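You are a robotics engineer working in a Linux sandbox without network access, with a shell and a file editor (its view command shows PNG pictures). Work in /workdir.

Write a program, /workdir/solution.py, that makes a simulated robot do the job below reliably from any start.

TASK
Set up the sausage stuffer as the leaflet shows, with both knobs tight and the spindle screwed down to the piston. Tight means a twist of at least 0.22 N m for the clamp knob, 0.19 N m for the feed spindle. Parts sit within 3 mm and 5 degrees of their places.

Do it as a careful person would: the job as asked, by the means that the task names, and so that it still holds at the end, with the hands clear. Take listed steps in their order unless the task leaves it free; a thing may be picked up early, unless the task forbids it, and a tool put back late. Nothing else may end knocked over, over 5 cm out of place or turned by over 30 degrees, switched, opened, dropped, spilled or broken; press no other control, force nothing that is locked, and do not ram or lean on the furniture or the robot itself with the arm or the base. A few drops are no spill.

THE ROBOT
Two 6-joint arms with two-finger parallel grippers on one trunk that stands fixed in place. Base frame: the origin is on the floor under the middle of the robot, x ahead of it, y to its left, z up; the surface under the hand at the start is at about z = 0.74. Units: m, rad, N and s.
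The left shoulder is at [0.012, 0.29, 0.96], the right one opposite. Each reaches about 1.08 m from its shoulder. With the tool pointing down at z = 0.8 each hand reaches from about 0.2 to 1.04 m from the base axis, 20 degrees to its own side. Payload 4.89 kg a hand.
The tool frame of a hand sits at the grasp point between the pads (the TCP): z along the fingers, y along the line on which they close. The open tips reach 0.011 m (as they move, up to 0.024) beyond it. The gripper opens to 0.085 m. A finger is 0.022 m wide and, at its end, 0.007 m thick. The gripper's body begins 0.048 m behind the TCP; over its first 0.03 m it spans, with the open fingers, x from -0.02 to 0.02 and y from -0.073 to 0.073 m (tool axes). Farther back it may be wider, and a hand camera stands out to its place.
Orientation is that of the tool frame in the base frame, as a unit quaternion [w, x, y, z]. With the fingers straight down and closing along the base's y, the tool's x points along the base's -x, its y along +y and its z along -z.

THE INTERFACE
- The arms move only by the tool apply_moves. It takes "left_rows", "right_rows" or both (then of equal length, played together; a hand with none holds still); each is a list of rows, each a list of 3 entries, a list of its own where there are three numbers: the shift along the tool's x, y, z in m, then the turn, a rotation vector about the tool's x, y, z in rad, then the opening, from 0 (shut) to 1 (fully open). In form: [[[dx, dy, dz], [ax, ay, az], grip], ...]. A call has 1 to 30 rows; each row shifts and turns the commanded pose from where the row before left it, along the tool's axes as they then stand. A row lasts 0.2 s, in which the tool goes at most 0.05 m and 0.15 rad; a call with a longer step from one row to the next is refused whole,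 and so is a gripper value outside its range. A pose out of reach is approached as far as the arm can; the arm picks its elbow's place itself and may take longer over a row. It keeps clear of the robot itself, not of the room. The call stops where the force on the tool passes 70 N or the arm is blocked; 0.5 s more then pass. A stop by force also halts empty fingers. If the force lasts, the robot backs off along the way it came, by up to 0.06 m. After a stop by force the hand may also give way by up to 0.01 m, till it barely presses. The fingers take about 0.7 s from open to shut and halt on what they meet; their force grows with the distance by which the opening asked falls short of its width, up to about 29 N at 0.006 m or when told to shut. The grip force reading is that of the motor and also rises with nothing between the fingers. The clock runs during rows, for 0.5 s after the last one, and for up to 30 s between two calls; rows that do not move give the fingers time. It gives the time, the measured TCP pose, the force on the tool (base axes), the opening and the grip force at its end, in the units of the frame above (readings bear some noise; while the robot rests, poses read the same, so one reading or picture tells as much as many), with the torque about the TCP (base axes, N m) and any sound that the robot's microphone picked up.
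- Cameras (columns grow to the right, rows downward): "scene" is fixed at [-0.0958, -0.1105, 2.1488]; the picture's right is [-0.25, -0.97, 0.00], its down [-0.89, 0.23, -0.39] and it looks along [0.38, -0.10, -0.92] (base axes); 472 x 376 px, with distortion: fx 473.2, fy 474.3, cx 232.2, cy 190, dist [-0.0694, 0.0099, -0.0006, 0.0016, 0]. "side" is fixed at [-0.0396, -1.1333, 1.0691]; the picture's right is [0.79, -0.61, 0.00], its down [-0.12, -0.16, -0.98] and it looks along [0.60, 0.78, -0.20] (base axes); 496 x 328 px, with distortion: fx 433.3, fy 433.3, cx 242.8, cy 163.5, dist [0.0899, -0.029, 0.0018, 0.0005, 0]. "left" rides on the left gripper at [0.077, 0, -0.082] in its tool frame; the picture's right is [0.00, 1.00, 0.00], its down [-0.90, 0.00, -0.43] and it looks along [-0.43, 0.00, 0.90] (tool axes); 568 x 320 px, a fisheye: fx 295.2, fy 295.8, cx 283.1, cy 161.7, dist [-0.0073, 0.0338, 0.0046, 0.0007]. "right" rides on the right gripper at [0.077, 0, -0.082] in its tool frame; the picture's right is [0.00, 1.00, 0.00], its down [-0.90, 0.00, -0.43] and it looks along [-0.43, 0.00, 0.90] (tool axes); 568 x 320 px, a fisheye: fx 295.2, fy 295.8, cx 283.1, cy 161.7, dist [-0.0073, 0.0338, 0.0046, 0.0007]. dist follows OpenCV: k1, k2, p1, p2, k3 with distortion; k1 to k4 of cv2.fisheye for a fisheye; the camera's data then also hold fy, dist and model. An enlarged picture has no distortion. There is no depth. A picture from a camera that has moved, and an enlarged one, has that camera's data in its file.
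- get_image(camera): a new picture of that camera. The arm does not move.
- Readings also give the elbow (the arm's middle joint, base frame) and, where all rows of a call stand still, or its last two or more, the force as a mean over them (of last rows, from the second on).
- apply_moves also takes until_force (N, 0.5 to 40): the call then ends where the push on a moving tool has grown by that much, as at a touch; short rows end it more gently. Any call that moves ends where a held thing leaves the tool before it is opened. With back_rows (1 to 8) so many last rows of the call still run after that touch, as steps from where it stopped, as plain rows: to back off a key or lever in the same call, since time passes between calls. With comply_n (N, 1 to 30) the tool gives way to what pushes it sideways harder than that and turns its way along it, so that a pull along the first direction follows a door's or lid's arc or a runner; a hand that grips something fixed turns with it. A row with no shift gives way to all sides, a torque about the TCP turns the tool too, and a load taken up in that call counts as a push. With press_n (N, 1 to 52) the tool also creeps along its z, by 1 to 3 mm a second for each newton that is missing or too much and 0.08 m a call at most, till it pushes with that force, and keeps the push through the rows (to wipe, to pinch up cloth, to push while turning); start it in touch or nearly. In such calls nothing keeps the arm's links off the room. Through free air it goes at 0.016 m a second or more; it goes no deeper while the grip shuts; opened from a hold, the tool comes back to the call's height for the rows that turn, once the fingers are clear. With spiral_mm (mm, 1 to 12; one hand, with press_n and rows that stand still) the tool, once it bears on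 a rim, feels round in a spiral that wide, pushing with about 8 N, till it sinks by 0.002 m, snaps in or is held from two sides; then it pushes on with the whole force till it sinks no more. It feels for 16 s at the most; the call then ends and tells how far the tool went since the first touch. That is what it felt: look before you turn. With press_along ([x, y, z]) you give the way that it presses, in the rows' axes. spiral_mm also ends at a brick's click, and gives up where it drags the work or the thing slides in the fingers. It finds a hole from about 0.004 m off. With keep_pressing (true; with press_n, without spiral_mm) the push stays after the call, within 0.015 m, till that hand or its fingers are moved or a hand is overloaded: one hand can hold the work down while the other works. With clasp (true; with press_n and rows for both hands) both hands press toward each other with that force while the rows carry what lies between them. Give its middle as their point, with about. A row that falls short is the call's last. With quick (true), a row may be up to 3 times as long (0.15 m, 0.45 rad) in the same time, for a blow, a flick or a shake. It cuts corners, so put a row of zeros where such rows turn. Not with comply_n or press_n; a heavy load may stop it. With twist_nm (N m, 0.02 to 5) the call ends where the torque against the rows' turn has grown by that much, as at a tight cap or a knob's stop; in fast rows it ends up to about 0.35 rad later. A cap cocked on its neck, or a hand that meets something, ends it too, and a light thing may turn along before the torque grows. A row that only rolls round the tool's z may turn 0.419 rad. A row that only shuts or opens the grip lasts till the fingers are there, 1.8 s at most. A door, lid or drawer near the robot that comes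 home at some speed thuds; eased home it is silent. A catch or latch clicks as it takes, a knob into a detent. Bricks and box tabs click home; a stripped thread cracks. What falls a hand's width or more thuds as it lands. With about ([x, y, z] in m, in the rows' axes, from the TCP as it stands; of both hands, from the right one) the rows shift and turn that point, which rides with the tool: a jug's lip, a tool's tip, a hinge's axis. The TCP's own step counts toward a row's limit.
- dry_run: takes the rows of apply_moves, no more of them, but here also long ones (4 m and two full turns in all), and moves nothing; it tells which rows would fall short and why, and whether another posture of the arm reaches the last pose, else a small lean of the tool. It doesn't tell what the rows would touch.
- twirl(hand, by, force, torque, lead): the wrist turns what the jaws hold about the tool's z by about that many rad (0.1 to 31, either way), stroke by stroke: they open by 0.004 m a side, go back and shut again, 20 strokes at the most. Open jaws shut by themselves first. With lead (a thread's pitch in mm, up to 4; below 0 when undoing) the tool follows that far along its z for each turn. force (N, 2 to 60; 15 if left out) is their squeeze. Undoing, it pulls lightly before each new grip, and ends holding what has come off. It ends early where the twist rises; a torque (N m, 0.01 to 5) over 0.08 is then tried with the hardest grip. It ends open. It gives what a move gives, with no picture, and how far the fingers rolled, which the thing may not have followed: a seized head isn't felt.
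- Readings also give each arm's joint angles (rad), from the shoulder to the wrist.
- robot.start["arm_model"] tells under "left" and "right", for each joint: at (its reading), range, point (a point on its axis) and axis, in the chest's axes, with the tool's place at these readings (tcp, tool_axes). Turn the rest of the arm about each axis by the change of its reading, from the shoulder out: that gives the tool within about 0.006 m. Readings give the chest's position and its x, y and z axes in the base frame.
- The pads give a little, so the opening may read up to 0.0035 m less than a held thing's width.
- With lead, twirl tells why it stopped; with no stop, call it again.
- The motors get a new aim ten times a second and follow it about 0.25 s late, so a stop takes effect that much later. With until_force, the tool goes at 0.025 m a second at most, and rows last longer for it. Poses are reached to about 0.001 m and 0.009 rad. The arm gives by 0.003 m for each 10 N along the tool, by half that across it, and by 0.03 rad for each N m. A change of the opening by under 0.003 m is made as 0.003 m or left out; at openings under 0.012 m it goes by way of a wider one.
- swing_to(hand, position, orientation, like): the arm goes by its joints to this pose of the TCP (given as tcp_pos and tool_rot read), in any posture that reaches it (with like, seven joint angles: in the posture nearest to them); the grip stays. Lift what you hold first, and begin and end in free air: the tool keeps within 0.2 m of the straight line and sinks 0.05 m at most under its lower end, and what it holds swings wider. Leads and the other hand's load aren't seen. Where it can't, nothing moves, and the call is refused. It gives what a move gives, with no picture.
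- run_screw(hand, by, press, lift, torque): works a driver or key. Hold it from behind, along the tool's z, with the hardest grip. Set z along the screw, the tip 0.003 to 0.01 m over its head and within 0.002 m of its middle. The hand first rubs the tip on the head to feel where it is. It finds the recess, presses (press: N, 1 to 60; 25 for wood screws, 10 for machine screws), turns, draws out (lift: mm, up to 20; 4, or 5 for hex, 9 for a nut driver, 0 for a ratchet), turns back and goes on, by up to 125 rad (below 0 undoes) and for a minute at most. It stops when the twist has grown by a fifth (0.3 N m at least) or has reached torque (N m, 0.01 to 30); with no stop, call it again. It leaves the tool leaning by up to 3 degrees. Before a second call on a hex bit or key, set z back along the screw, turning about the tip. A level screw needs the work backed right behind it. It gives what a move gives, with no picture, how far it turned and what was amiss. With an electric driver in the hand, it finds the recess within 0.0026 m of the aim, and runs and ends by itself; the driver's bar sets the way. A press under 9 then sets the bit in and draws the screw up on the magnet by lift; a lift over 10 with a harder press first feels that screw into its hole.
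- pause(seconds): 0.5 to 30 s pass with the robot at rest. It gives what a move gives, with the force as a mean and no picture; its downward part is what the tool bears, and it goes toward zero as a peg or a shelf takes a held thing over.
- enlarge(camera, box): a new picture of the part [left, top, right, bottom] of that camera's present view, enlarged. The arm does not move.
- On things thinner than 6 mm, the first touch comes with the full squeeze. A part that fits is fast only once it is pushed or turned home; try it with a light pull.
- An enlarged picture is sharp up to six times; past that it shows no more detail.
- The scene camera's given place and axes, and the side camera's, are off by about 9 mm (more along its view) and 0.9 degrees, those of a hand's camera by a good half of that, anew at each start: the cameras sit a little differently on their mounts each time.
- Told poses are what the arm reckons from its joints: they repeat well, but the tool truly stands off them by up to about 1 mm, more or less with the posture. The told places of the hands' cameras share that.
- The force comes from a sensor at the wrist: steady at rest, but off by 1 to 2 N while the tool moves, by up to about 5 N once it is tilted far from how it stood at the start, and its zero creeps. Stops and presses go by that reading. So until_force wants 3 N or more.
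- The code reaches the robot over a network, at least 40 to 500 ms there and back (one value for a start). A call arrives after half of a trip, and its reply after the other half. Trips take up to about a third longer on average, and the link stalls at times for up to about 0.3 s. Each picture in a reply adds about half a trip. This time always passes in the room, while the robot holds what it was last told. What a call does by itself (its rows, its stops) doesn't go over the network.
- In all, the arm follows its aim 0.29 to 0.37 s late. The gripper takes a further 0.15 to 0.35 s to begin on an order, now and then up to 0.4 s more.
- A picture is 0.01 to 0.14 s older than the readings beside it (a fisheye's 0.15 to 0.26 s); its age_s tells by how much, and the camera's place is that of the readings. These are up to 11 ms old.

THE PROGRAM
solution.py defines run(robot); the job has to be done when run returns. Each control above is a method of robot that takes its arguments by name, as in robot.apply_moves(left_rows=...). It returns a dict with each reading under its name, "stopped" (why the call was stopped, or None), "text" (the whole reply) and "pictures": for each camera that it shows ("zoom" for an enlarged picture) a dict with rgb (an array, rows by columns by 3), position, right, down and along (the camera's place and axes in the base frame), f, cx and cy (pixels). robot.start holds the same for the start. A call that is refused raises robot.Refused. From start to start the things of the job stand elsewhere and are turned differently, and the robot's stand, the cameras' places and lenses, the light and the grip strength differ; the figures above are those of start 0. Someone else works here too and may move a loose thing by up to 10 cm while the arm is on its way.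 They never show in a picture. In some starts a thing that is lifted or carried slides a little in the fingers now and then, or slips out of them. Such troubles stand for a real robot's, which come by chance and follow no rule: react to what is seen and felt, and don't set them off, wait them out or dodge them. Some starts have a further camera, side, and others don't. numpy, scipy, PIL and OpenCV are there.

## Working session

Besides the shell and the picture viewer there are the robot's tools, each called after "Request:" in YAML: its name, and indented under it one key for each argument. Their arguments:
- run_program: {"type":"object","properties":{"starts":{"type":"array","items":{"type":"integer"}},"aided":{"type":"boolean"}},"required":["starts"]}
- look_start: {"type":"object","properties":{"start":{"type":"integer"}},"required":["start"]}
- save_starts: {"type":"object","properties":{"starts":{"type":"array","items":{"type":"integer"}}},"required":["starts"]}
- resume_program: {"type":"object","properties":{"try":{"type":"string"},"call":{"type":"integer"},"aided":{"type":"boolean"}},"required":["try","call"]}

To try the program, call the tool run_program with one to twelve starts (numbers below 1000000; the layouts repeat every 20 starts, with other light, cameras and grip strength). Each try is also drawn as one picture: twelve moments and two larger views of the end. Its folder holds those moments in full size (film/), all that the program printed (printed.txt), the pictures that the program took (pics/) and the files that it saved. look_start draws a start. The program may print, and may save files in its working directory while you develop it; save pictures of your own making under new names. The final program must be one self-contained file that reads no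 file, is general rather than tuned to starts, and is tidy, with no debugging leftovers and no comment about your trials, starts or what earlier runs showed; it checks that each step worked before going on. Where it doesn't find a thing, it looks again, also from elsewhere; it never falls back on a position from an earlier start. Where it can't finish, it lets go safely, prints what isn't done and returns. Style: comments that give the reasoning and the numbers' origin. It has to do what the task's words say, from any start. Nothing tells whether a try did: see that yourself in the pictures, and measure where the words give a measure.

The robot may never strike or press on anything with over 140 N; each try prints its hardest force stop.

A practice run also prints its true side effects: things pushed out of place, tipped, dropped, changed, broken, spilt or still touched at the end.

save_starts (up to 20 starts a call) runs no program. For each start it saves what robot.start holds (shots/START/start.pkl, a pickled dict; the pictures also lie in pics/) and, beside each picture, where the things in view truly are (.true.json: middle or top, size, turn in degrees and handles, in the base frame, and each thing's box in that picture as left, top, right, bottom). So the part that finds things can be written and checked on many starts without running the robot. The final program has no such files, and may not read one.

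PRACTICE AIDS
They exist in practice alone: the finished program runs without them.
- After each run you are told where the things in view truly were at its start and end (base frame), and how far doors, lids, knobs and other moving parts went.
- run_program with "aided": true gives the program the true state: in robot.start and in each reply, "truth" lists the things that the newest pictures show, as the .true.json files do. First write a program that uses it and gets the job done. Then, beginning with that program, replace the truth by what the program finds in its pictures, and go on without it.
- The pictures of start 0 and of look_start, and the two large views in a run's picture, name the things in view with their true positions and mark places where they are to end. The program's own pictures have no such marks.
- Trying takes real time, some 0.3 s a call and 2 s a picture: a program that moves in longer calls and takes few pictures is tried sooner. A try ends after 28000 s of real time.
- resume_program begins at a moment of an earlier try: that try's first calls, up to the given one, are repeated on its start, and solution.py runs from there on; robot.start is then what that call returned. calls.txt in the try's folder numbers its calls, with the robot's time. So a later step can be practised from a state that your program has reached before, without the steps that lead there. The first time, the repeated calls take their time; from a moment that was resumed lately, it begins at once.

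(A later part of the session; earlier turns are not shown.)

```bash
cd /workdir && cat src/f_scene.py src/g_job.py src/h_pick.py src/i_place.py
```

```text
# ----------------------------------------------------------------------------
# The things on the table, and the hands among them
# ----------------------------------------------------------------------------

def cloud(shape, step):
    """Points on and just under the surface of a shape, about `step` m apart."""
    points = []
    for solid in shape:
        low, high = solid.corners.min(0), solid.corners.max(0)
        grid = np.stack(np.meshgrid(*(np.linspace(a, b, int((b - a) / step) + 2) for a, b in zip(low, high))), -1).reshape(-1, 3)
        depth = solid.distance(grid)
        points += [solid.corners[::1 + len(solid.corners) // 40], grid[(depth < 1e-6) & (depth > -step / 2)]]
    return np.vstack(points)


@functools.lru_cache(None)
def hand_shape(gap_mm):
    """The gripper's solids without the camera, and points on all of it."""
    solids = [box(*sides) for sides in hand_boxes(gap_mm * MM)]
    return solids[:-1], np.vstack([cloud([solid], solid.radius / 3.5) for solid in solids])


class Thing:
    def __init__(self, kind, T=None):
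        self.kind, self.shape, self.T = kind, SHAPES[kind], T
        self.points = cloud(self.shape, 0.012)
        self.centre = (self.points.min(0) + self.points.max(0)) / 2
        self.radius = np.linalg.norm(self.points - self.centre, axis=1).max()

    @property
    def middle(self):
        return apply(self.T, self.centre)

    def clearance(self, points, cap):
        """The least distance of the points from the thing, or `cap` if that is less."""
        points = apply(inv(self.T), points[np.linalg.norm(points - self.middle, axis=1) < self.radius + cap])
        for solid in self.shape:
            near = points[np.linalg.norm(points - solid.middle, axis=1) < solid.radius + cap]
            cap = min(cap, solid.distance(near).min(initial=cap))
        return cap


class Hand(Arm):
    """An arm with its camera and what it holds. `things` are all things whose places are known."""

    def __init__(self, robot, side, things):
        super().__init__(robot, side)
        self.things = things
        self.lens = robot.start["pictures"][side]
        self.mount = inv(self.T) @ camera_pose(self.lens)
        self.fix, self.table_colour = np.eye(4), np.ones(3)
        self.held, self.hold = None, None       # the thing in the fingers, and its pose in the tool's axes

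    def others(self, ignore=()):
        return [thing for thing in self.things if thing.T is not None and thing is not self.held and thing not in ignore]

    def hiders(self, wanted):
        """What may stand between the camera and the wanted thing."""
        shapes = [(thing.shape, thing.T) for thing in self.others([wanted])
                  if np.linalg.norm(thing.middle - self.position) < thing.radius + 0.15]
        return shapes + ([(self.held.shape, self.T @ self.hold)] if self.held not in (None, wanted) else [])

    def picture(self, box):
        return self.robot.enlarge(camera=self.side, box=[int(v) for v in box])["pictures"]["zoom"]

    def view(self, picture):
        # The picture's axes have one digit more than the tool's quaternion. Its told place, though, wanders by 1 mm
        # against the tool's, so the camera is placed from the tool.
        self.T = pose(self.position, (camera_pose(picture) @ inv(self.mount))[:3, :3])
        fingers = hand_shape(round(self.gap / MM))[0], self.T
        return View(picture, self.T @ self.mount, self.fix, [fingers], self.table_colour)

    def shoot(self, centre, radius, wanted=None):
        """An enlarged picture that takes in a ball, as far as the lens does."""
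        ray = apply(inv(self.T @ self.mount @ self.fix), centre)
        pixels = lens_pixels(self.lens, ray + radius * unit(np.cross(ray, [EX, -EX, EY, -EY])))
        size = np.array(self.lens["rgb"].shape[1::-1])
        view = self.view(self.picture([*np.clip(pixels.min(0), 0, size - 60), *np.clip(pixels.max(0), 60, size)]))
        view.hiders += self.hiders(wanted) if wanted else []
        return view

    def clearance(self, poses, gap, ignore=(), cap=0.03, loaded=False):
        """How near the hand, and its load if `loaded`, comes to the things at these poses."""
        points = hand_shape(round(gap / MM))[1]
        if loaded and self.held:
            points = np.vstack([points, apply(self.hold, self.held.points)])
        points = np.vstack([apply(T, points) for T in poses])
        return min([cap] + [thing.clearance(points, cap) for thing in self.others(ignore)])

    def way_to(self, goal):
        """A path up, across and down, at the lowest height that leaves 20 mm to everything; None if there is none.

        Nothing on the table overhangs the hand, so the upright legs are clear wherever their lower ends are.
        """
        low, gap = min(self.T[2, 3], goal[2, 3]), max(self.gap, self.grip * MAX_GAP * (not self.held))
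        for height in np.arange(low, 1.26, 0.02):
            corners = [moved(T, EZ * max(0, height - T[2, 3])) for T in (self.T, goal)]
            route = self.route(self.T, corners[0], self.q)
            route = route and self.route(*corners, route[1])
            if route:
                across = between(*corners, route[0], np.linspace(0, 1, 3 + int(gap_between(*corners)[0] / 0.02 + abs(route[0]) / 0.2)))
                if self.clearance(across, gap, loaded=True) > 0.02:
                    poses = self.path([T for T, end in zip(corners, (self.T, goal)) if T[2, 3] > end[2, 3] + MM] + [goal])
                    if poses and self.confirms(poses):
                        return poses
        return None

    def travel(self, *goals):
        """Goes to the first of the goals to which there is a way."""
        for goal in goals:
            poses = self.joints.posture(goal) is not None and self.way_to(goal)
            if poses:
                self.play(self.rows_through(poses) + [self.row()] * 2)
                return goal
        raise Failed(f"the {self.side} hand finds no way to {np.round(goals[0][:3, 3], 3)}")


# ----------------------------------------------------------------------------
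# Looking
# ----------------------------------------------------------------------------

# Two halves of a hand camera's picture above the fingers, and the places (x, y) from which each hand overlooks its
# half of the table. At this height the fingertips are 0.18 m above the leaflet, the tallest thing.
SURVEY_BOXES = ((40, 0, 330, 215), (238, 0, 528, 215))
SURVEY_PLACES = {"right": ((0.72, -0.28), (0.48, -0.28)), "left": ((0.72, 0.26), (0.48, 0.26))}
SURVEY_HEIGHT = 1.2


def table_colour(views):
    """The median colour over the middle of the table, most of which is bare."""
    x, y = np.meshgrid(np.linspace(0.45, 0.95, 50), np.linspace(-0.55, 0.45, 100))
    points = np.column_stack([x.ravel(), y.ravel(), np.full(x.size, TABLE_Z)])
    pixels = [view.project(points) for view in views]
    return np.median(np.vstack([view.colours(p[view.holds(p)][None])[0] for view, p in zip(views, pixels)]), axis=0)


class Workplace:
    def __init__(self, robot):
        self.robot = robot
        self.things = [Thing(kind) for kind in
                       ("frame", "board", "barrel", "bridge", "piston", "horn", "spindle", "knob", "knob", "leaflet")]
        (self.frame, self.board, self.barrel, self.bridge, self.piston, self.horn, self.spindle,
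         *self.knobs, self.leaflet) = self.things
        self.hands = self.left, self.right = [Hand(robot, side, self.things) for side in ("left", "right")]

    def other(self, hand):
        return self.left if hand is self.right else self.right

    def park(self, hand):
        """Out of the other hand's way. The left one stays 0.38 m from the frame, well short of the wall beside it."""
        y = -0.6 if hand is self.right else max(0.28, self.frame.T[1, 3] + 0.38)
        if np.linalg.norm(hand.position - (0.42, y, SURVEY_HEIGHT)) > 0.01:
            hand.travel(tool_down((0.42, y, SURVEY_HEIGHT), math.pi))

    def survey(self):
        views = []
        for hand in self.hands:
            hand.move(tool_down((*hand.position[:2], SURVEY_HEIGHT), math.pi), rest=0)
        for hand in self.hands:
            taken = []
            for place in SURVEY_PLACES[hand.side]:
                hand.move(tool_down((*place, SURVEY_HEIGHT), math.pi), rest=2)
                taken += [hand.view(hand.picture(box)) for box in SURVEY_BOXES]
            hand.table_colour = table_colour(taken)
            for view in taken:
                view.rgb /= np.float32(hand.table_colour)
            views += taken
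        self.leaflet.T = find_leaflet(views, TABLE_Z)[1]
        for thing in self.things[:-1]:
            self.recognise(thing, views)
        # Whatever lies between the things is table, too.
        self.table = Solid([(*thing.middle[:2] / MM, z) for thing in self.things for z in (-1000, 2000)])

    def recognise(self, thing, views):
        """Takes the best match that is not some other thing (the spindle's hub looks like a knob)."""
        rivals = [other for other in self.things if other is not thing and other.T is not None
                  and other.kind in ("knob", "spindle") and thing.kind == "knob"]
        for _, T in sorted((match for view in views for match in find(thing.kind, view, TABLE_Z)), key=lambda m: -m[0]):
            if all(other.clearance(apply(T, [thing.centre]), 0.02) > 0.008 for other in rivals):
                thing.T = T
                return True
        return False

    def lookouts(self, hand, point, distance):
        """Poses that aim the tool at a point: upright if that is in reach, else leaning in from the arm's side."""
        outward = unit(np.r_[(point - hand.joints.points[0])[:2], 0])
        poses = []
        for lean in np.array([0, 15, -15, 30]) * DEG:
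            z = math.sin(lean) * outward - math.cos(lean) * EZ
            poses += [frame_from(point - distance * z, z, -outward) @ turn(EZ * roll * DEG) for roll in (0, 90, -90)]
        return poses

    def calibrate(self, hand):
        """Finds how the hand's camera truly sits, from four pictures of the frame.

        Between the first three only the last joint turns, so the arm's own errors are the same in all of them.
        The fourth, from 0.1 m aside, shows how the camera is turned about that joint's axis.
        """
        middle = self.frame.T[:3, 3] + 0.02 * EZ
        first = hand.travel(*self.lookouts(hand, middle, 0.29)[::3])
        views = []
        for roll in (0, 115, -115):
            hand.move(first @ turn(EZ * roll * DEG), rest=2)
            views.append(hand.shoot(middle, 0.16))
        hand.travel(*(hand.T @ shift(y=y) for y in sorted((0.1, -0.1), key=lambda y: apply(hand.T, y * EY)[0])))
        views.append(hand.shoot(middle, 0.16))
        T = fit(self.frame.shape, self.frame.T, views[:1], (0.02, 0.02, 0.01, 0.02, 0.02, 0.1), 0.012)[0]
        T = upright((*T[:2, 3], TABLE_Z), yaw_of(T))
        self.frame.T, share = fit(self.frame.shape, T, views, (0.02, 0.02, 1e-4, 0.002, 0.002, 0.1), 0.015, (0.008,) * 3 + (0.012,) * 3)
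        hand.fix = views[0].fix
        return share


# ----------------------------------------------------------------------------
# Taking parts up
# ----------------------------------------------------------------------------

# The tool's pose in the part's axes, the part's width there, and how much less this grasp is liked (in mm of room).
Grasp = namedtuple("Grasp", "local width penalty")
FINGER_ROOM = 0.020     # the fingers come down this much wider than the part


def grasp_at(point, z, x, width, depth, penalty=0.0):
    """Fingers along z whose tips, shut on `width`, reach `depth` past the point (all in mm)."""
    return Grasp(frame_from(np.array(point) * MM + unit(z) * (depth * MM - fingertips(width * MM)), z, x), width * MM, penalty)


def level(degrees):
    return np.array([math.cos(degrees * DEG), math.sin(degrees * DEG), 0])


def grasps(thing):
    if thing.kind == "barrel":
        # Wider than the jaws, so it is pinched by its wall; the tips stay 6 mm above the meat.
        return [grasp_at(41.5 * level(a) + 100 * EZ, -EZ, level(a + side), 3, 22) for a in range(0, 360, 20) for side in (90, -90)]
    if thing.kind == "piston":
        return [grasp_at((0, 0, 32), -EZ, level(a), 26, 14) for a in range(0, 360, 20)]
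    if thing.kind == "bridge":
        return [grasp_at((x, 0, 14), -EZ, level(a), 34, 11, abs(x) / 4) for a in (0, 180) for x in (0, -20, 20)]
    if thing.kind == "knob":
        return [grasp_at((0, 0, 20), -EZ, level(a + 22.5), 31.4, 14) for a in range(0, 360, 45)]
    down = -thing.T[2, :3]
    bearing = math.atan2(down[1], down[0]) / DEG
    if thing.kind == "spindle":
        return [grasp_at((0, 0, z), level(bearing), side * EZ, 12.6, depth, abs(z - 52) / 4 + 7 - depth)
                for z in (52, 44, 36) for side in (1, -1) for depth in (7, 5)]
    # The horn's flange has to stand square in its slot. If the horn lies rolled, the tool leans by that much in
    # all: a share of it now, the rest at the slot.
    square = 90 * round(bearing / 90)
    found = [grasp_at((0, 0, z), level(square + share * (bearing - square)), side * EZ, 18, depth,
                      abs(z - 45) / 6 + 8 - depth + abs((share - 0.5) * (bearing - square)) / 4 + 12 * (side > 0))
             for z in (45, 35, 65) for side in (1, -1) for depth in (8, 5) for share in (0, 0.5, 1)]
    return [Grasp(g.local @ turn(EZ * a * DEG), g.width, g.penalty + abs(a) / 2) for g in found for a in (0, -8, 8)]


class Picker(Workplace):
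    def placings(self, hand, thing, hold, width, targets):
        """The targets at which the hand can set the part down, held so, and let go: the roomiest first."""
        found = []
        for target in targets:
            T = target @ inv(hold)
            q = hand.joints.posture(T)
            if q is not None and hand.joints.posture(moved(T, 0.06 * EZ)) is not None and T[2, 2] < -0.8:
                ignore = [thing, self.barrel] if thing is self.piston else [thing]
                room = hand.clearance([T], width + 0.012, ignore, cap=0.012)
                if room > 0.002:
                    found.append((room / MM - abs(q[5]), target))
        return [target for _, target in sorted(found, key=lambda item: -item[0])]

    def choose_grasp(self, hand, thing, suits):
        """The grasp with the most room round the fingers that is in reach and suits what comes next."""
        options = []
        for grasp in grasps(thing):
            T = thing.T @ grasp.local
            q = hand.joints.posture(T)
            if q is not None and hand.joints.posture(T @ shift(z=-0.1)) is not None:
                gap = grasp.width + FINGER_ROOM
                room = hand.clearance([T, T @ shift(z=-0.02)], gap, [thing], cap=0.010)
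                lowest = apply(T, hand_shape(round(grasp.width / MM))[1])[:, 2].min() - TABLE_Z
                if min(room, lowest) > 0:
                    options.append((room / MM - grasp.penalty - 0.5 * abs(q[5]), grasp))
        return next((grasp for _, grasp in sorted(options, key=lambda item: -item[0]) if suits(grasp)), None)

    def check(self, hand, thing, reach, earlier=()):
        """Fits a thing on the table in a new picture. Returns the picture, or None if the thing is not there."""
        view = hand.shoot(thing.middle, thing.radius + 0.025, thing)
        T, share = best_fit(thing.kind, variants(thing.kind, thing.T)[:3] if thing.kind == "knob" else [thing.T],
                            [view, *earlier], SEARCH[thing.kind][4], reach)
        if share < 0.6:
            return None
        thing.T = T
        return view

    def measure_hold(self, hand):
        """Fits the held part in the tool's axes: the pads leave it free only to slide and turn between them."""
        thing = hand.held
        view = hand.shoot(apply(hand.T @ hand.hold, thing.centre), thing.radius + 0.008)
        roll = 0.15 if thing.kind in ("horn", "spindle") else 0.02
        T, share = fit(placed(thing.shape, hand.hold), hand.T, [view], (0.004, 0.002, 0.004, roll, 0.1, 0.02), 0.004)
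        if share > 0.5:
            hand.hold = inv(hand.T) @ T @ hand.hold
        return share

    def pick(self, hand, thing, suits):
        self.park(self.other(hand))
        hand.aim_gap(MAX_GAP)
        hand.travel(*self.lookouts(hand, thing.middle, 0.16))
        first = self.check(hand, thing, 0.012)
        grasp = self.choose_grasp(hand, thing, suits)
        hand.travel(thing.T @ grasp.local @ shift(z=-0.05))
        self.check(hand, thing, 0.003, [first])
        grasp = self.choose_grasp(hand, thing, suits)
        goal = thing.T @ grasp.local
        hand.aim_gap(grasp.width + FINGER_ROOM)
        hand.move(goal @ shift(z=-0.04), rest=4)
        hand.move(goal, speed=0.005, until_force=6)
        hand.set_gap(0)
        hand.held, hand.hold = thing, inv(hand.T) @ thing.T
        if thing.kind == "horn":
            axis = hand.hold[:3, 2]
            hand.hold = turn(swing(axis, axis * (1, 0, 1))) @ hand.hold
        hand.move(moved(hand.T, 0.05 * EZ), speed=0.015, rest=2)
        return grasp

    def let_go(self, hand, width):
        """Opens a little, notes where the part now is, and draws the fingers straight back."""
        thing = hand.held
        thing.T, hand.held = hand.T @ hand.hold, None
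        hand.set_gap(width + 0.012)
        hand.move(hand.T @ shift(z=-0.045), speed=0.02, rest=0)

    def free_spots(self, thing, keep_clear):
        """Poses for a thing on bare table, as it lies now: nearest first, but with 45 mm round it if that can be had."""
        others = [other for other in self.things if other is not thing and other.T is not None]
        spots = []
        for x, y in itertools.product(np.arange(0.36, 0.9, 0.03), np.arange(-0.5, 0.5, 0.03)):
            step = np.array([x, y, 0]) - thing.middle * (1, 1, 0)
            if self.table.distance(thing.middle[None] + step)[0] < 0.01:
                points = apply(moved(thing.T, step), thing.points[::3])
                room = min(other.clearance(points, 0.045) for other in others + keep_clear)
                if room > 0.02:
                    spots.append((np.linalg.norm(step) - 10 * room, moved(thing.T, step)))
        return [T for _, T in sorted(spots, key=lambda item: item[0])]

    def set_aside(self, thing, keep_clear=(), good=lambda T: True):
        """Moves a part to a free spot that is `good`."""
        spots = list(itertools.islice(filter(good, self.free_spots(thing, list(keep_clear))), 5))
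        hand, grasp = self.fetch(thing, spots)
        self.put_down(hand, grasp, self.placings(hand, thing, hand.hold, grasp.width, spots)[0])

    def put_down(self, hand, grasp, spot):
        goal = spot @ inv(hand.hold)
        hand.travel(moved(goal, 0.025 * EZ))
        hand.move(moved(goal, 0.006 * EZ), speed=0.01, rest=0)
        hand.move(moved(goal, -0.003 * EZ), speed=0.0015, rest=0, until_force=4)
        self.let_go(hand, grasp.width)

    def fetch(self, thing, targets):
        """Takes a part up with the nearer hand that can bring it to one of the targets."""
        for hand in sorted(self.hands, key=lambda h: np.linalg.norm(h.joints.points[0] - thing.middle)):
            def suits(grasp):
                return bool(self.placings(hand, thing, inv(grasp.local), grasp.width, targets))
            if self.choose_grasp(hand, thing, suits):
                return hand, self.pick(hand, thing, suits)
        raise Failed(f"no hand can carry the {thing.kind} to its place")


# ----------------------------------------------------------------------------
# The job
# ----------------------------------------------------------------------------

def spun(T, count):
    return [T @ turn(EZ * 2 * math.pi * k / count) for k in range(count)]


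# Where the parts belong, in the frame's axes, with all their equivalent turns.
MEAT_TOP = 72           # mm above the barrel's foot
SEATS = {
    "horn": spun(frame_from((0, (SLOT_Y + 1.8) * MM, 36 * MM), -EY, EX), 4),
    "barrel": spun(shift(z=SEAT_TOP * MM), 18),
    "piston": spun(shift(z=(SEAT_TOP + MEAT_TOP) * MM), 18),
    "bridge": spun(shift(z=SHOULDER * MM), 2),
}


class Job(Picker):
    def sight_frame(self, hand):
        view = hand.shoot(self.frame.middle, 0.13, self.frame)
        T, share = fit(self.frame.shape, self.frame.T, [view], (0.004, 0.004, 0.001, 0.002, 0.002, 0.03), 0.004)
        if share > 0.5:
            self.frame.T = T
        return share

    def make_room_for_horn(self):
        """Sets aside what lies where the horn and the fingers on it have to go."""
        space = Thing("horn space", self.frame.T)
        for thing in (self.barrel, self.piston, self.bridge, self.spindle, *self.knobs):
            if space.clearance(apply(thing.T, thing.points), 0.01) < 0.005:
                self.set_aside(thing, [space])

    def bring(self, hand, grasp, seats, rise):
        targets = self.placings(hand, hand.held, hand.hold, grasp.width, [self.frame.T @ seat for seat in seats])
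        seat = inv(self.frame.T) @ targets[0]
        hand.travel(moved(targets[0] @ inv(hand.hold), (rise + 0.012) * EZ))
        self.measure_hold(hand)
        self.sight_frame(hand)
        return seat


def knob_seats(side):
    return spun(shift(x=side * POST_X * MM, z=(SHOULDER + 14) * MM), 16)
```

```bash
cd /workdir && cat dev/rec.py dev/tools.py dev/m_t1.py dev/m_t2.py b.sh l.sh mont.py; ls runs
```

```text
# ---- development only ----
import pickle as _pk, sys as _sys, time as _time, os as _os
def fmt(T): return np.round(np.r_[T[:3,3]*1000,rotvec(T)/DEG],2).tolist()
class Rec:
    """Logs all calls to log.txt"""
    def __init__(s, robot, start=None):
        s.r=robot; s.start=start or robot.start; s.Refused=robot.Refused; s.n=0; s.f=open('log.txt','w'); s.truth={}; s.t=0
        s.learn(robot.start)
        global REC; REC=s
    def learn(s,r):
        l=r.get('truth') or []
        for n in {t['name'] for t in l}: s.truth[n]=[t for t in l if t['name']==n]
    def note(s,*a):
        print('   #',*a,file=s.f,flush=True)
    def __getattr__(s,name):
        fn=getattr(s.r,name)
        def call(**k):
            s.n+=1
            d=' '.join(f"{a}={len(b) if a.endswith('rows') and not isinstance(b,int) else (np.round(b,3).tolist() if isinstance(b,(list,float)) else b)}" for a,b in k.items())
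            try: r=fn(**k)
            except Exception as e:
                print(s.n,name,d,'REFUSED',e,file=s.f,flush=True); raise
            side='left' if 'left_rows' in k or k.get('hand')=='left' else 'right'
            o=''
            if 't' in r:
                s.t=r['t']
                o=f"t={r['t']} p={r[side+'_tcp_pos']} F={r.get(side+'_mean force',r[side+'_contact_force'])} M={r[side+'_torque']} gap={r[side+'_finger_gap']} g={r[side+'_grasp_force']} q6={r[side+'_joint angles'][-1]}".replace(', ',',')
            ex=[l for l in r['text'].split('\n') if l and not l.startswith(('left_','right_','t:','chest','left joints allow','right joints allow','every row')) and 'times; it has' not in l]
            if name not in('dry_run','enlarge') or ex: print(s.n,name.replace('apply_moves','mv'),d,o,('STOP '+str(r['stopped'])) if r['stopped'] else '',' | '.join(ex),file=s.f,flush=True)
            s.learn(r)
            return r
        return call
    def true(s,kind):
        return [t for n,l in s.truth.items() if kind in n for t in l]
_fit=fit; _fitn=[0]
def _overlay(view,shape,T,label):
    im=np.clip(view.rgb*([115,135,150] if view.rgb.max()<20 else 1),0,255).astype(np.uint8).copy()
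    p,n,o,off,st=view.edges(shape,T,0.001)
    if len(p):
        for q,a,s in zip(view.project(apply(T,p)),off,st):
            cv2.circle(im,tuple(int(round(x*8)) for x in q),8,(0,255,0) if s>8 and abs(a)<2 else (255,0,255),-1,cv2.LINE_AA,3)
    cv2.putText(im,label,(3,18),0,0.6,(255,255,0),2)
    return im
def fit(shape,T,views,*a,**k):
    T2,share=_fit(shape,T,views,*a,**k)
    f=_sys._getframe(1); names=[]
    while f is not None and len(names)<5: names.append(f.f_code.co_name); f=f.f_back
    if 'find' not in names:
        who=[n for n in names if n not in('<genexpr>','best_fit','<listcomp>')][0]
        REC.note(f'fit {REC.n}',who,round(share,2),'d',fmt(inv(T)@T2))
        _os.makedirs('ov',exist_ok=True)
        cv2.imwrite(f'ov/{REC.n:03d}_{who}.jpg',_overlay(views[0],shape,T2,f'{REC.n} {who} {share:.2f}')[...,::-1])
    return T2,share
def checkpoint(W,name,extra=None):
    r=REC.pause(seconds=0.5)
    for h in W.hands: h.read(r)
    st=dict(n=REC.n,start=REC.start,T=[t.T for t in W.things],table=W.table.corners/MM,extra=extra,
        hands=[dict(fix=h.fix,table_colour=h.table_colour,grip=h.grip,hold=h.hold,held=W.things.index(h.held) if h.held else None) for h in W.hands])
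    _pk.dump(st,open(f'ck_{name}.pkl','wb')); REC.note('CHECKPOINT',name,REC.n); print('ck',name,REC.n)
def restore(robot,path):
    st=_pk.load(open(path,'rb')); R=Rec(robot,st['start']); R.n=st['n']; W=Job(R)
    W.table=Solid(st['table'])
    for t,T in zip(W.things,st['T']): t.T=T
    for h,d in zip(W.hands,st['hands']):
        h.__dict__.update(d); h.held=None if d['held'] is None else W.things[d['held']]; h.read(robot.start)
    return W,st['extra']
import sys,glob,pickle,json,os
_src=''.join(open(f).read() for f in sorted(glob.glob('/workdir/src/*.py')))
open('/tmp/lib.py','w').write(_src)
exec(compile(_src,'/tmp/lib.py','exec'))
from PIL import Image, ImageDraw
from scipy.optimize import least_squares
np.set_printoptions(precision=3,suppress=True,linewidth=170)
def overlay(view,items,reach=0.001,zoom=1,label=''):
    im=np.clip(view.rgb*([115,135,150] if view.rgb.max()<20 else 1),0,255).astype(np.uint8).copy()
    if zoom!=1: im=cv2.resize(im,None,fx=zoom,fy=zoom,interpolation=cv2.INTER_CUBIC)
    for shape,T in items:
        p,n,o,off,st=view.edges(shape,T,reach)
        if len(p)==0: continue
        for q,a,s in zip(view.project(apply(T,p)),off,st):
            c=(0,255,0) if s>8 and abs(a)<1.5 else (255,0,255)
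            cv2.circle(im,tuple(int(round(((x+0.5)*zoom-0.5)*8)) for x in q),8,c,-1,cv2.LINE_AA,3)
    cv2.putText(im,str(label),(3,18),0,0.6,(255,255,0),2)
    return im
def sheet(ims,out='/tmp/a.png',cols=3,s=None):
    ims=[Image.fromarray(i) for i in ims]
    if s: ims=[i.resize((s,int(s*i.height/i.width)),Image.LANCZOS) for i in ims]
    w=max(i.width for i in ims);h=max(i.height for i in ims)
    W=Image.new('RGB',(w*min(cols,len(ims)),h*((len(ims)+cols-1)//cols)))
    for k,i in enumerate(ims): W.paste(i,((k%cols)*w,(k//cols)*h))
    W.save(out)
def ortho(view,T,x,y,res):
    xs=np.arange(x[0],x[1],res); ys=np.arange(y[1],y[0],-res)
    X,Y=np.meshgrid(xs,ys); P=apply(T,np.stack([X,Y,X*0],-1).reshape(-1,3)*MM)
    im=np.clip(view.colours(view.project(P).reshape(len(ys),len(xs),2)),0,255).astype(np.uint8)
    return im
def fitdims(make,dims,free,poses,groups,reach=(3,2,1.2,0.8,0.8),posefree=(1,1,1,0,0,1),cams=None):
    """groups: list of (pose index, view). cams: list of lists of views sharing a fix."""
    dims=dict(dims); poses=list(poses); pf=np.array(posefree,bool); cams=cams or []
    for rc in reach:
        shape=make(**dims); obs=[]
        for pi,v in groups:
            p,n,o,off,st=v.edges(shape,poses[pi],rc*MM); k=st>8
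            obs.append((pi,v,o[k],v.project(apply(poses[pi],p[k]))+n[k]*off[k,None]))
        fx0=[c[0].fix for c in cams]; cache={}
        def unpack(x):
            d=dict(dims); d.update({k:dims[k]+x[i] for i,k in enumerate(free)}); i=len(free); P=[]
            for T in poses:
                t=np.zeros(6); t[pf]=x[i:i+pf.sum()]; i+=pf.sum(); P.append(T@twist(t*[MM,MM,MM,.01,.01,.01]))
            for c,f0 in zip(cams,fx0):
                f=f0@twist(x[i:i+6]*[MM,MM,MM,.003,.003,.003]); i+=6
                for v in c: v.fix=f
            return d,P
        def res(x):
            d,P=unpack(x); key=tuple(d.values())
            if key not in cache: cache[key]=make(**d)
            sh=cache[key]; out=[]
            for pi,v,o,t in obs:
                for j in np.unique(o):
                    fl=v.project(apply(P[pi],sh[j].corners)); lp=fl[cv2.convexHull(fl.astype(np.float32),returnPoints=False).ravel()]
                    sd=np.roll(lp,-1,0)-lp; ok=np.linalg.norm(sd,axis=1)>0.05; nn=unit(sd[ok][:,::-1]*(1,-1))
                    out.append((t[o==j]@nn.T-(lp[ok]*nn).sum(1)).max(1))
            return np.r_[np.concatenate(out),x*0.02]
        n=len(free)+pf.sum()*len(poses)+6*len(cams)
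        def jac(x):
            r0=res(x); return np.column_stack([(res(x+0.05*e)-r0)/0.05 for e in np.eye(n)])
        r=least_squares(res,np.zeros(n),jac,loss='cauchy',f_scale=max(0.5,rc*0.6),max_nfev=4)
        dims,poses=unpack(r.x)
    print('median res',np.median(np.abs(r.fun)),'n',len(r.fun)); print({k:round(float(v),2) for k,v in dims.items()})
    return dims,poses
def show(T): return np.r_[T[:3,3]*1000,rotvec(T)/DEG]

def tablecol(pics):
    X,Y=np.meshgrid(np.linspace(.45,.95,50),np.linspace(-.55,.45,100)); P=np.stack([X,Y,X*0+.74],-1).reshape(-1,3); c=[]
    for v in map(View,pics):
        px=v.project(P); px=px[v.holds(px)]; c.append(v.colours(px[None])[0])
    return np.median(np.vstack(c),0)
def truepose(t):
    return np.array(t['centre'])

def run(robot):
    R=Rec(robot); W=Job(R)
    W.survey()
    for h in (W.left,W.right):
        W.park(W.other(h)); W.calibrate(h); R.note(fmt(h.fix),fmt(W.frame.T))
    checkpoint(W,'cal')
    W.make_room_for_horn()
    hand,grasp=W.fetch(W.horn,[W.frame.T@s for s in SEATS['horn']])
    R.note('hold',fmt(hand.hold)); W.measure_hold(hand); R.note('hold',fmt(hand.hold))
    seat=W.bring(hand,grasp,SEATS['horn'],0.035)
    checkpoint(W,'horn',(seat,tuple(grasp)))
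    goal=W.frame.T@seat@inv(hand.hold); R.note('goal',fmt(goal))
    hand.settle(moved(goal,0.0375*EZ),hand.hold[:3,3])
    W.measure_hold(hand); W.sight_frame(hand); R.note('horn in frame',fmt(inv(W.frame.T)@hand.T@hand.hold))
    hand.move(moved(goal,0.030*EZ),speed=0.0007,until_force=4,rest=0)
    if not hand.stopped:
        hand.move(moved(goal,-0.004*EZ),speed=0.002,until_force=6,rest=0)
    W.measure_hold(hand); R.note('horn in frame',fmt(inv(W.frame.T)@hand.T@hand.hold))
    W.let_go(hand,grasp.width)
    hand.shoot(W.frame.middle,0.13); R.note(R.true('horn'),R.true('frame'))
    checkpoint(W,'horndone')

def probe(W,hand,seat,hs,lim):
    goal=W.frame.T@seat@inv(hand.hold); prev=None; cmd=hand.aim
    for h in hs:
        n=moved(goal,h*MM*EZ); hand.read(REC.r.apply_moves(**{hand.side+'_rows':[hand.row(inv(cmd)@n)]+[hand.row()]*2})); REC.n+=1; cmd=n
        REC.note('cmd',h,'at',np.round((inv(W.frame.T)@hand.T@hand.hold)[:3,3]*1000,1),'F',np.round(hand.force,1))
        if hand.force[2]>lim: break
def run(robot):
    W,_=restore(robot,'/workdir/runs/013_start0/ck_horndone.pkl'); R=REC
    for th,rise,hs,lim in ((W.barrel,9,(9,7,5,3,1,0,-1,-2,-4,-6),8),(W.piston,28,(28,26,24,22,19,16,12,8,4,2,0,-2,-4,-6,-8,-10,-12,-14),25),(W.bridge,26,(26,24,22,18,12,6,2,0,-1,-2,-4),6)):
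        hand,grasp=W.fetch(th,[W.frame.T@s for s in SEATS[th.kind]])
        W.measure_hold(hand)
        seat=W.bring(hand,grasp,SEATS[th.kind],rise*MM)
        hand.settle(moved(W.frame.T@seat@inv(hand.hold),(rise+2.5)*MM*EZ),hand.hold[:3,3])
        probe(W,hand,seat,hs,lim)
        W.let_go(hand,grasp.width); hand.shoot(W.frame.middle,0.13); R.note(R.true(th.kind),R.true('frame')[0]['centre'])
        checkpoint(W,th.kind)
    th=W.knobs[0]; seats=knob_seats(1)
    hand,grasp=W.fetch(th,[W.frame.T@s for s in seats]); W.measure_hold(hand)
    seat=W.bring(hand,grasp,seats,12*MM)
    hand.settle(moved(W.frame.T@seat@inv(hand.hold),14.5*MM*EZ),hand.hold[:3,3])
    checkpoint(W,'knob',(seat,tuple(grasp)))
    probe(W,hand,seat,(13,12,11,10,9,8,7,6,5,4),6)
#!/bin/bash
# build: b.sh [dev main]
cd /workdir
if [ -z "$1" ]; then cat src/*.py > solution.py; else cat src/*.py dev/rec.py "$@" > solution.py; fi
python3 -m py_compile solution.py && wc -l solution.py
#!/bin/bash
# l.sh run [from-pattern] : compact log
d=$(ls -d /workdir/runs/$1* | tail -1)
sed -e 's/STOP stopped in row \([0-9]*\) ([a-z]* hand): the force on the tool changed.*/TOUCH \1/' -e 's/_rows//' $d/log.txt | sed -n "${2:-1},${3:-\$}p" | cut -c1-${W:-260}
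import sys
from PIL import Image
def mont(files,out,cols=3,scale=1.0):
    ims=[Image.open(f).convert('RGB') for f in files]
    if scale!=1: ims=[i.resize((int(i.width*scale),int(i.height*scale)),Image.LANCZOS) for i in ims]
    w=max(i.width for i in ims);h=max(i.height for i in ims)
    rows=(len(ims)+cols-1)//cols
    W=Image.new('RGB',(w*cols,h*rows))
    for k,i in enumerate(ims): W.paste(i,((k%cols)*w,(k//cols)*h))
    W.save(out)
if __name__=='__main__':
    mont(sys.argv[4:],sys.argv[1],int(sys.argv[2]),float(sys.argv[3]))
002_start0
003_start0
004_start0
005_start0
005_start1
005_start14
005_start17
005_start2
005_start3
005_start4
005_start5
005_start6
005_start7
005_start8
005_start9
006_start0
007_start0
007_start4
008_start0
009_start0
010_start0
011_start0
012_start0
013_start0
013_start4
014_start0
```

View /workdir/start0/pics/000_scene.png

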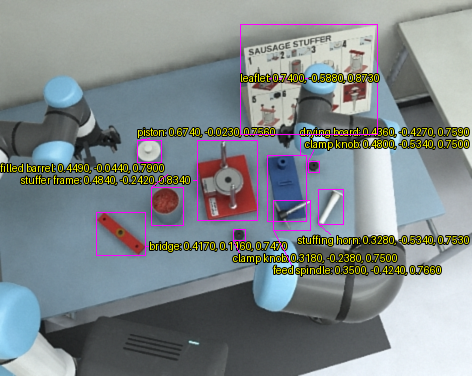

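```bash
cd /workdir && ls runs/014_start0 runs/014_start0/pics | head -80; python3 mont.py /tmp/a.png 4 0.7 runs/014_start0/pics/151_zoom.png runs/014_start0/pics/154_zoom.png runs/014_start0/pics/160_zoom.png runs/014_start0/pics/163_zoom.png; cat shots/0/pics/*scene.true.json 2>/dev/null | head -c 3000; ls shots/0 shots/0/pics
```

```text
runs/014_start0:
calls.txt
ck_barrel.pkl
ck_bridge.pkl
ck_knob.pkl
ck_piston.pkl
film
film.png
log.txt
ov
pics
printed.txt
solution.py

runs/014_start0/pics:
115_zoom.json
115_zoom.png
118_zoom.json
118_zoom.png
124_zoom.json
124_zoom.png
128_zoom.json
128_zoom.png
129_zoom.json
129_zoom.png
144_zoom.json
144_zoom.png
151_zoom.json
151_zoom.png
154_zoom.json
154_zoom.png
160_zoom.json
160_zoom.png
163_zoom.json
163_zoom.png
164_zoom.json
164_zoom.png
187_zoom.json
187_zoom.png
194_zoom.json
194_zoom.png
197_zoom.json
197_zoom.png
203_zoom.json
203_zoom.png
206_zoom.json
206_zoom.png
207_zoom.json
207_zoom.png
223_zoom.json
223_zoom.png
230_zoom.json
230_zoom.png
233_zoom.json
233_zoom.png
238_zoom.json
238_zoom.png
242_zoom.json
242_zoom.png
243_zoom.json
243_zoom.png
{"time_s": 0.0, "things": [{"name": "stuffer frame", "centre": [0.484, -0.242, 0.834], "size": [0.2, 0.16, 0.188], "yaw": 177.0, "tilt": 0, "foot_top_z": [0.74, 0.928], "box": [197, 140, 257, 220]}, {"name": "stuffing horn", "centre": [0.328, -0.534, 0.753], "size": [0.036, 0.112, 0.036], "yaw": -136.0, "tilt": 5, "foot_top_z": [0.73, 0.776], "box": [318, 189, 343, 224]}, {"name": "filled barrel", "centre": [0.449, -0.044, 0.79], "size": [0.086, 0.086, 0.1], "yaw": -145.0, "tilt": 0, "foot_top_z": [0.74, 0.84], "box": [151, 187, 183, 225]}, {"name": "piston", "centre": [0.674, -0.023, 0.756], "size": [0.079, 0.079, 0.032], "yaw": 47.0, "tilt": 0, "foot_top_z": [0.74, 0.772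], "box": [137, 140, 161, 162]}, {"name": "bridge", "centre": [0.417, 0.116, 0.747], "size": [0.176, 0.034, 0.014], "yaw": 37.0, "tilt": 0, "foot_top_z": [0.74, 0.754], "box": [96, 212, 145, 255]}, {"name": "clamp knob", "centre": [0.48, -0.534, 0.75], "size": [0.034, 0.034, 0.02], "yaw": 2.0, "tilt": 0, "foot_top_z": [0.74, 0.76], "box": [308, 161, 319, 172]}, {"name": "clamp knob", "centre": [0.318, -0.238, 0.75], "size": [0.034, 0.034, 0.02], "yaw": -114.0, "tilt": 0, "foot_top_z": [0.74, 0.76], "box": [233, 229, 245, 240]}, {"name": "feed spindle", "centre": [0.35, -0.424, 0.766], "size": [0.1, 0.03, 0.108], "yaw": -168.0, "tilt": 94, "foot_top_z": [0.747, 0.784], "box": [273, 200, 310, 230]}, {"name": "drying board", "centre": [0.436, -0.427, 0.759], "size": [0.09, 0.22, 0.038], "yaw": -97.0, "tilt": 0, "foot_top_z": [0.74, 0.778], "box": [267, 155, 306, 221]}, {"name": "leaflet", "centre": [0.74, -0.588, 0.873], "size": [0.42, 0.193, 0.265], "yaw": -92.0, "tilt": 0, "foot_top_z": [0.74, 1.005], "box": [240, 24, 377, 134]}]}shots/0:
pics
start.pkl

shots/0/pics:
000_left.json
000_left.png
000_left.true.json
000_right.json
000_right.png
000_right.true.json
000_scene.json
000_scene.png
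000_scene.true.json
000_side.json
000_side.png
000_side.true.json
```

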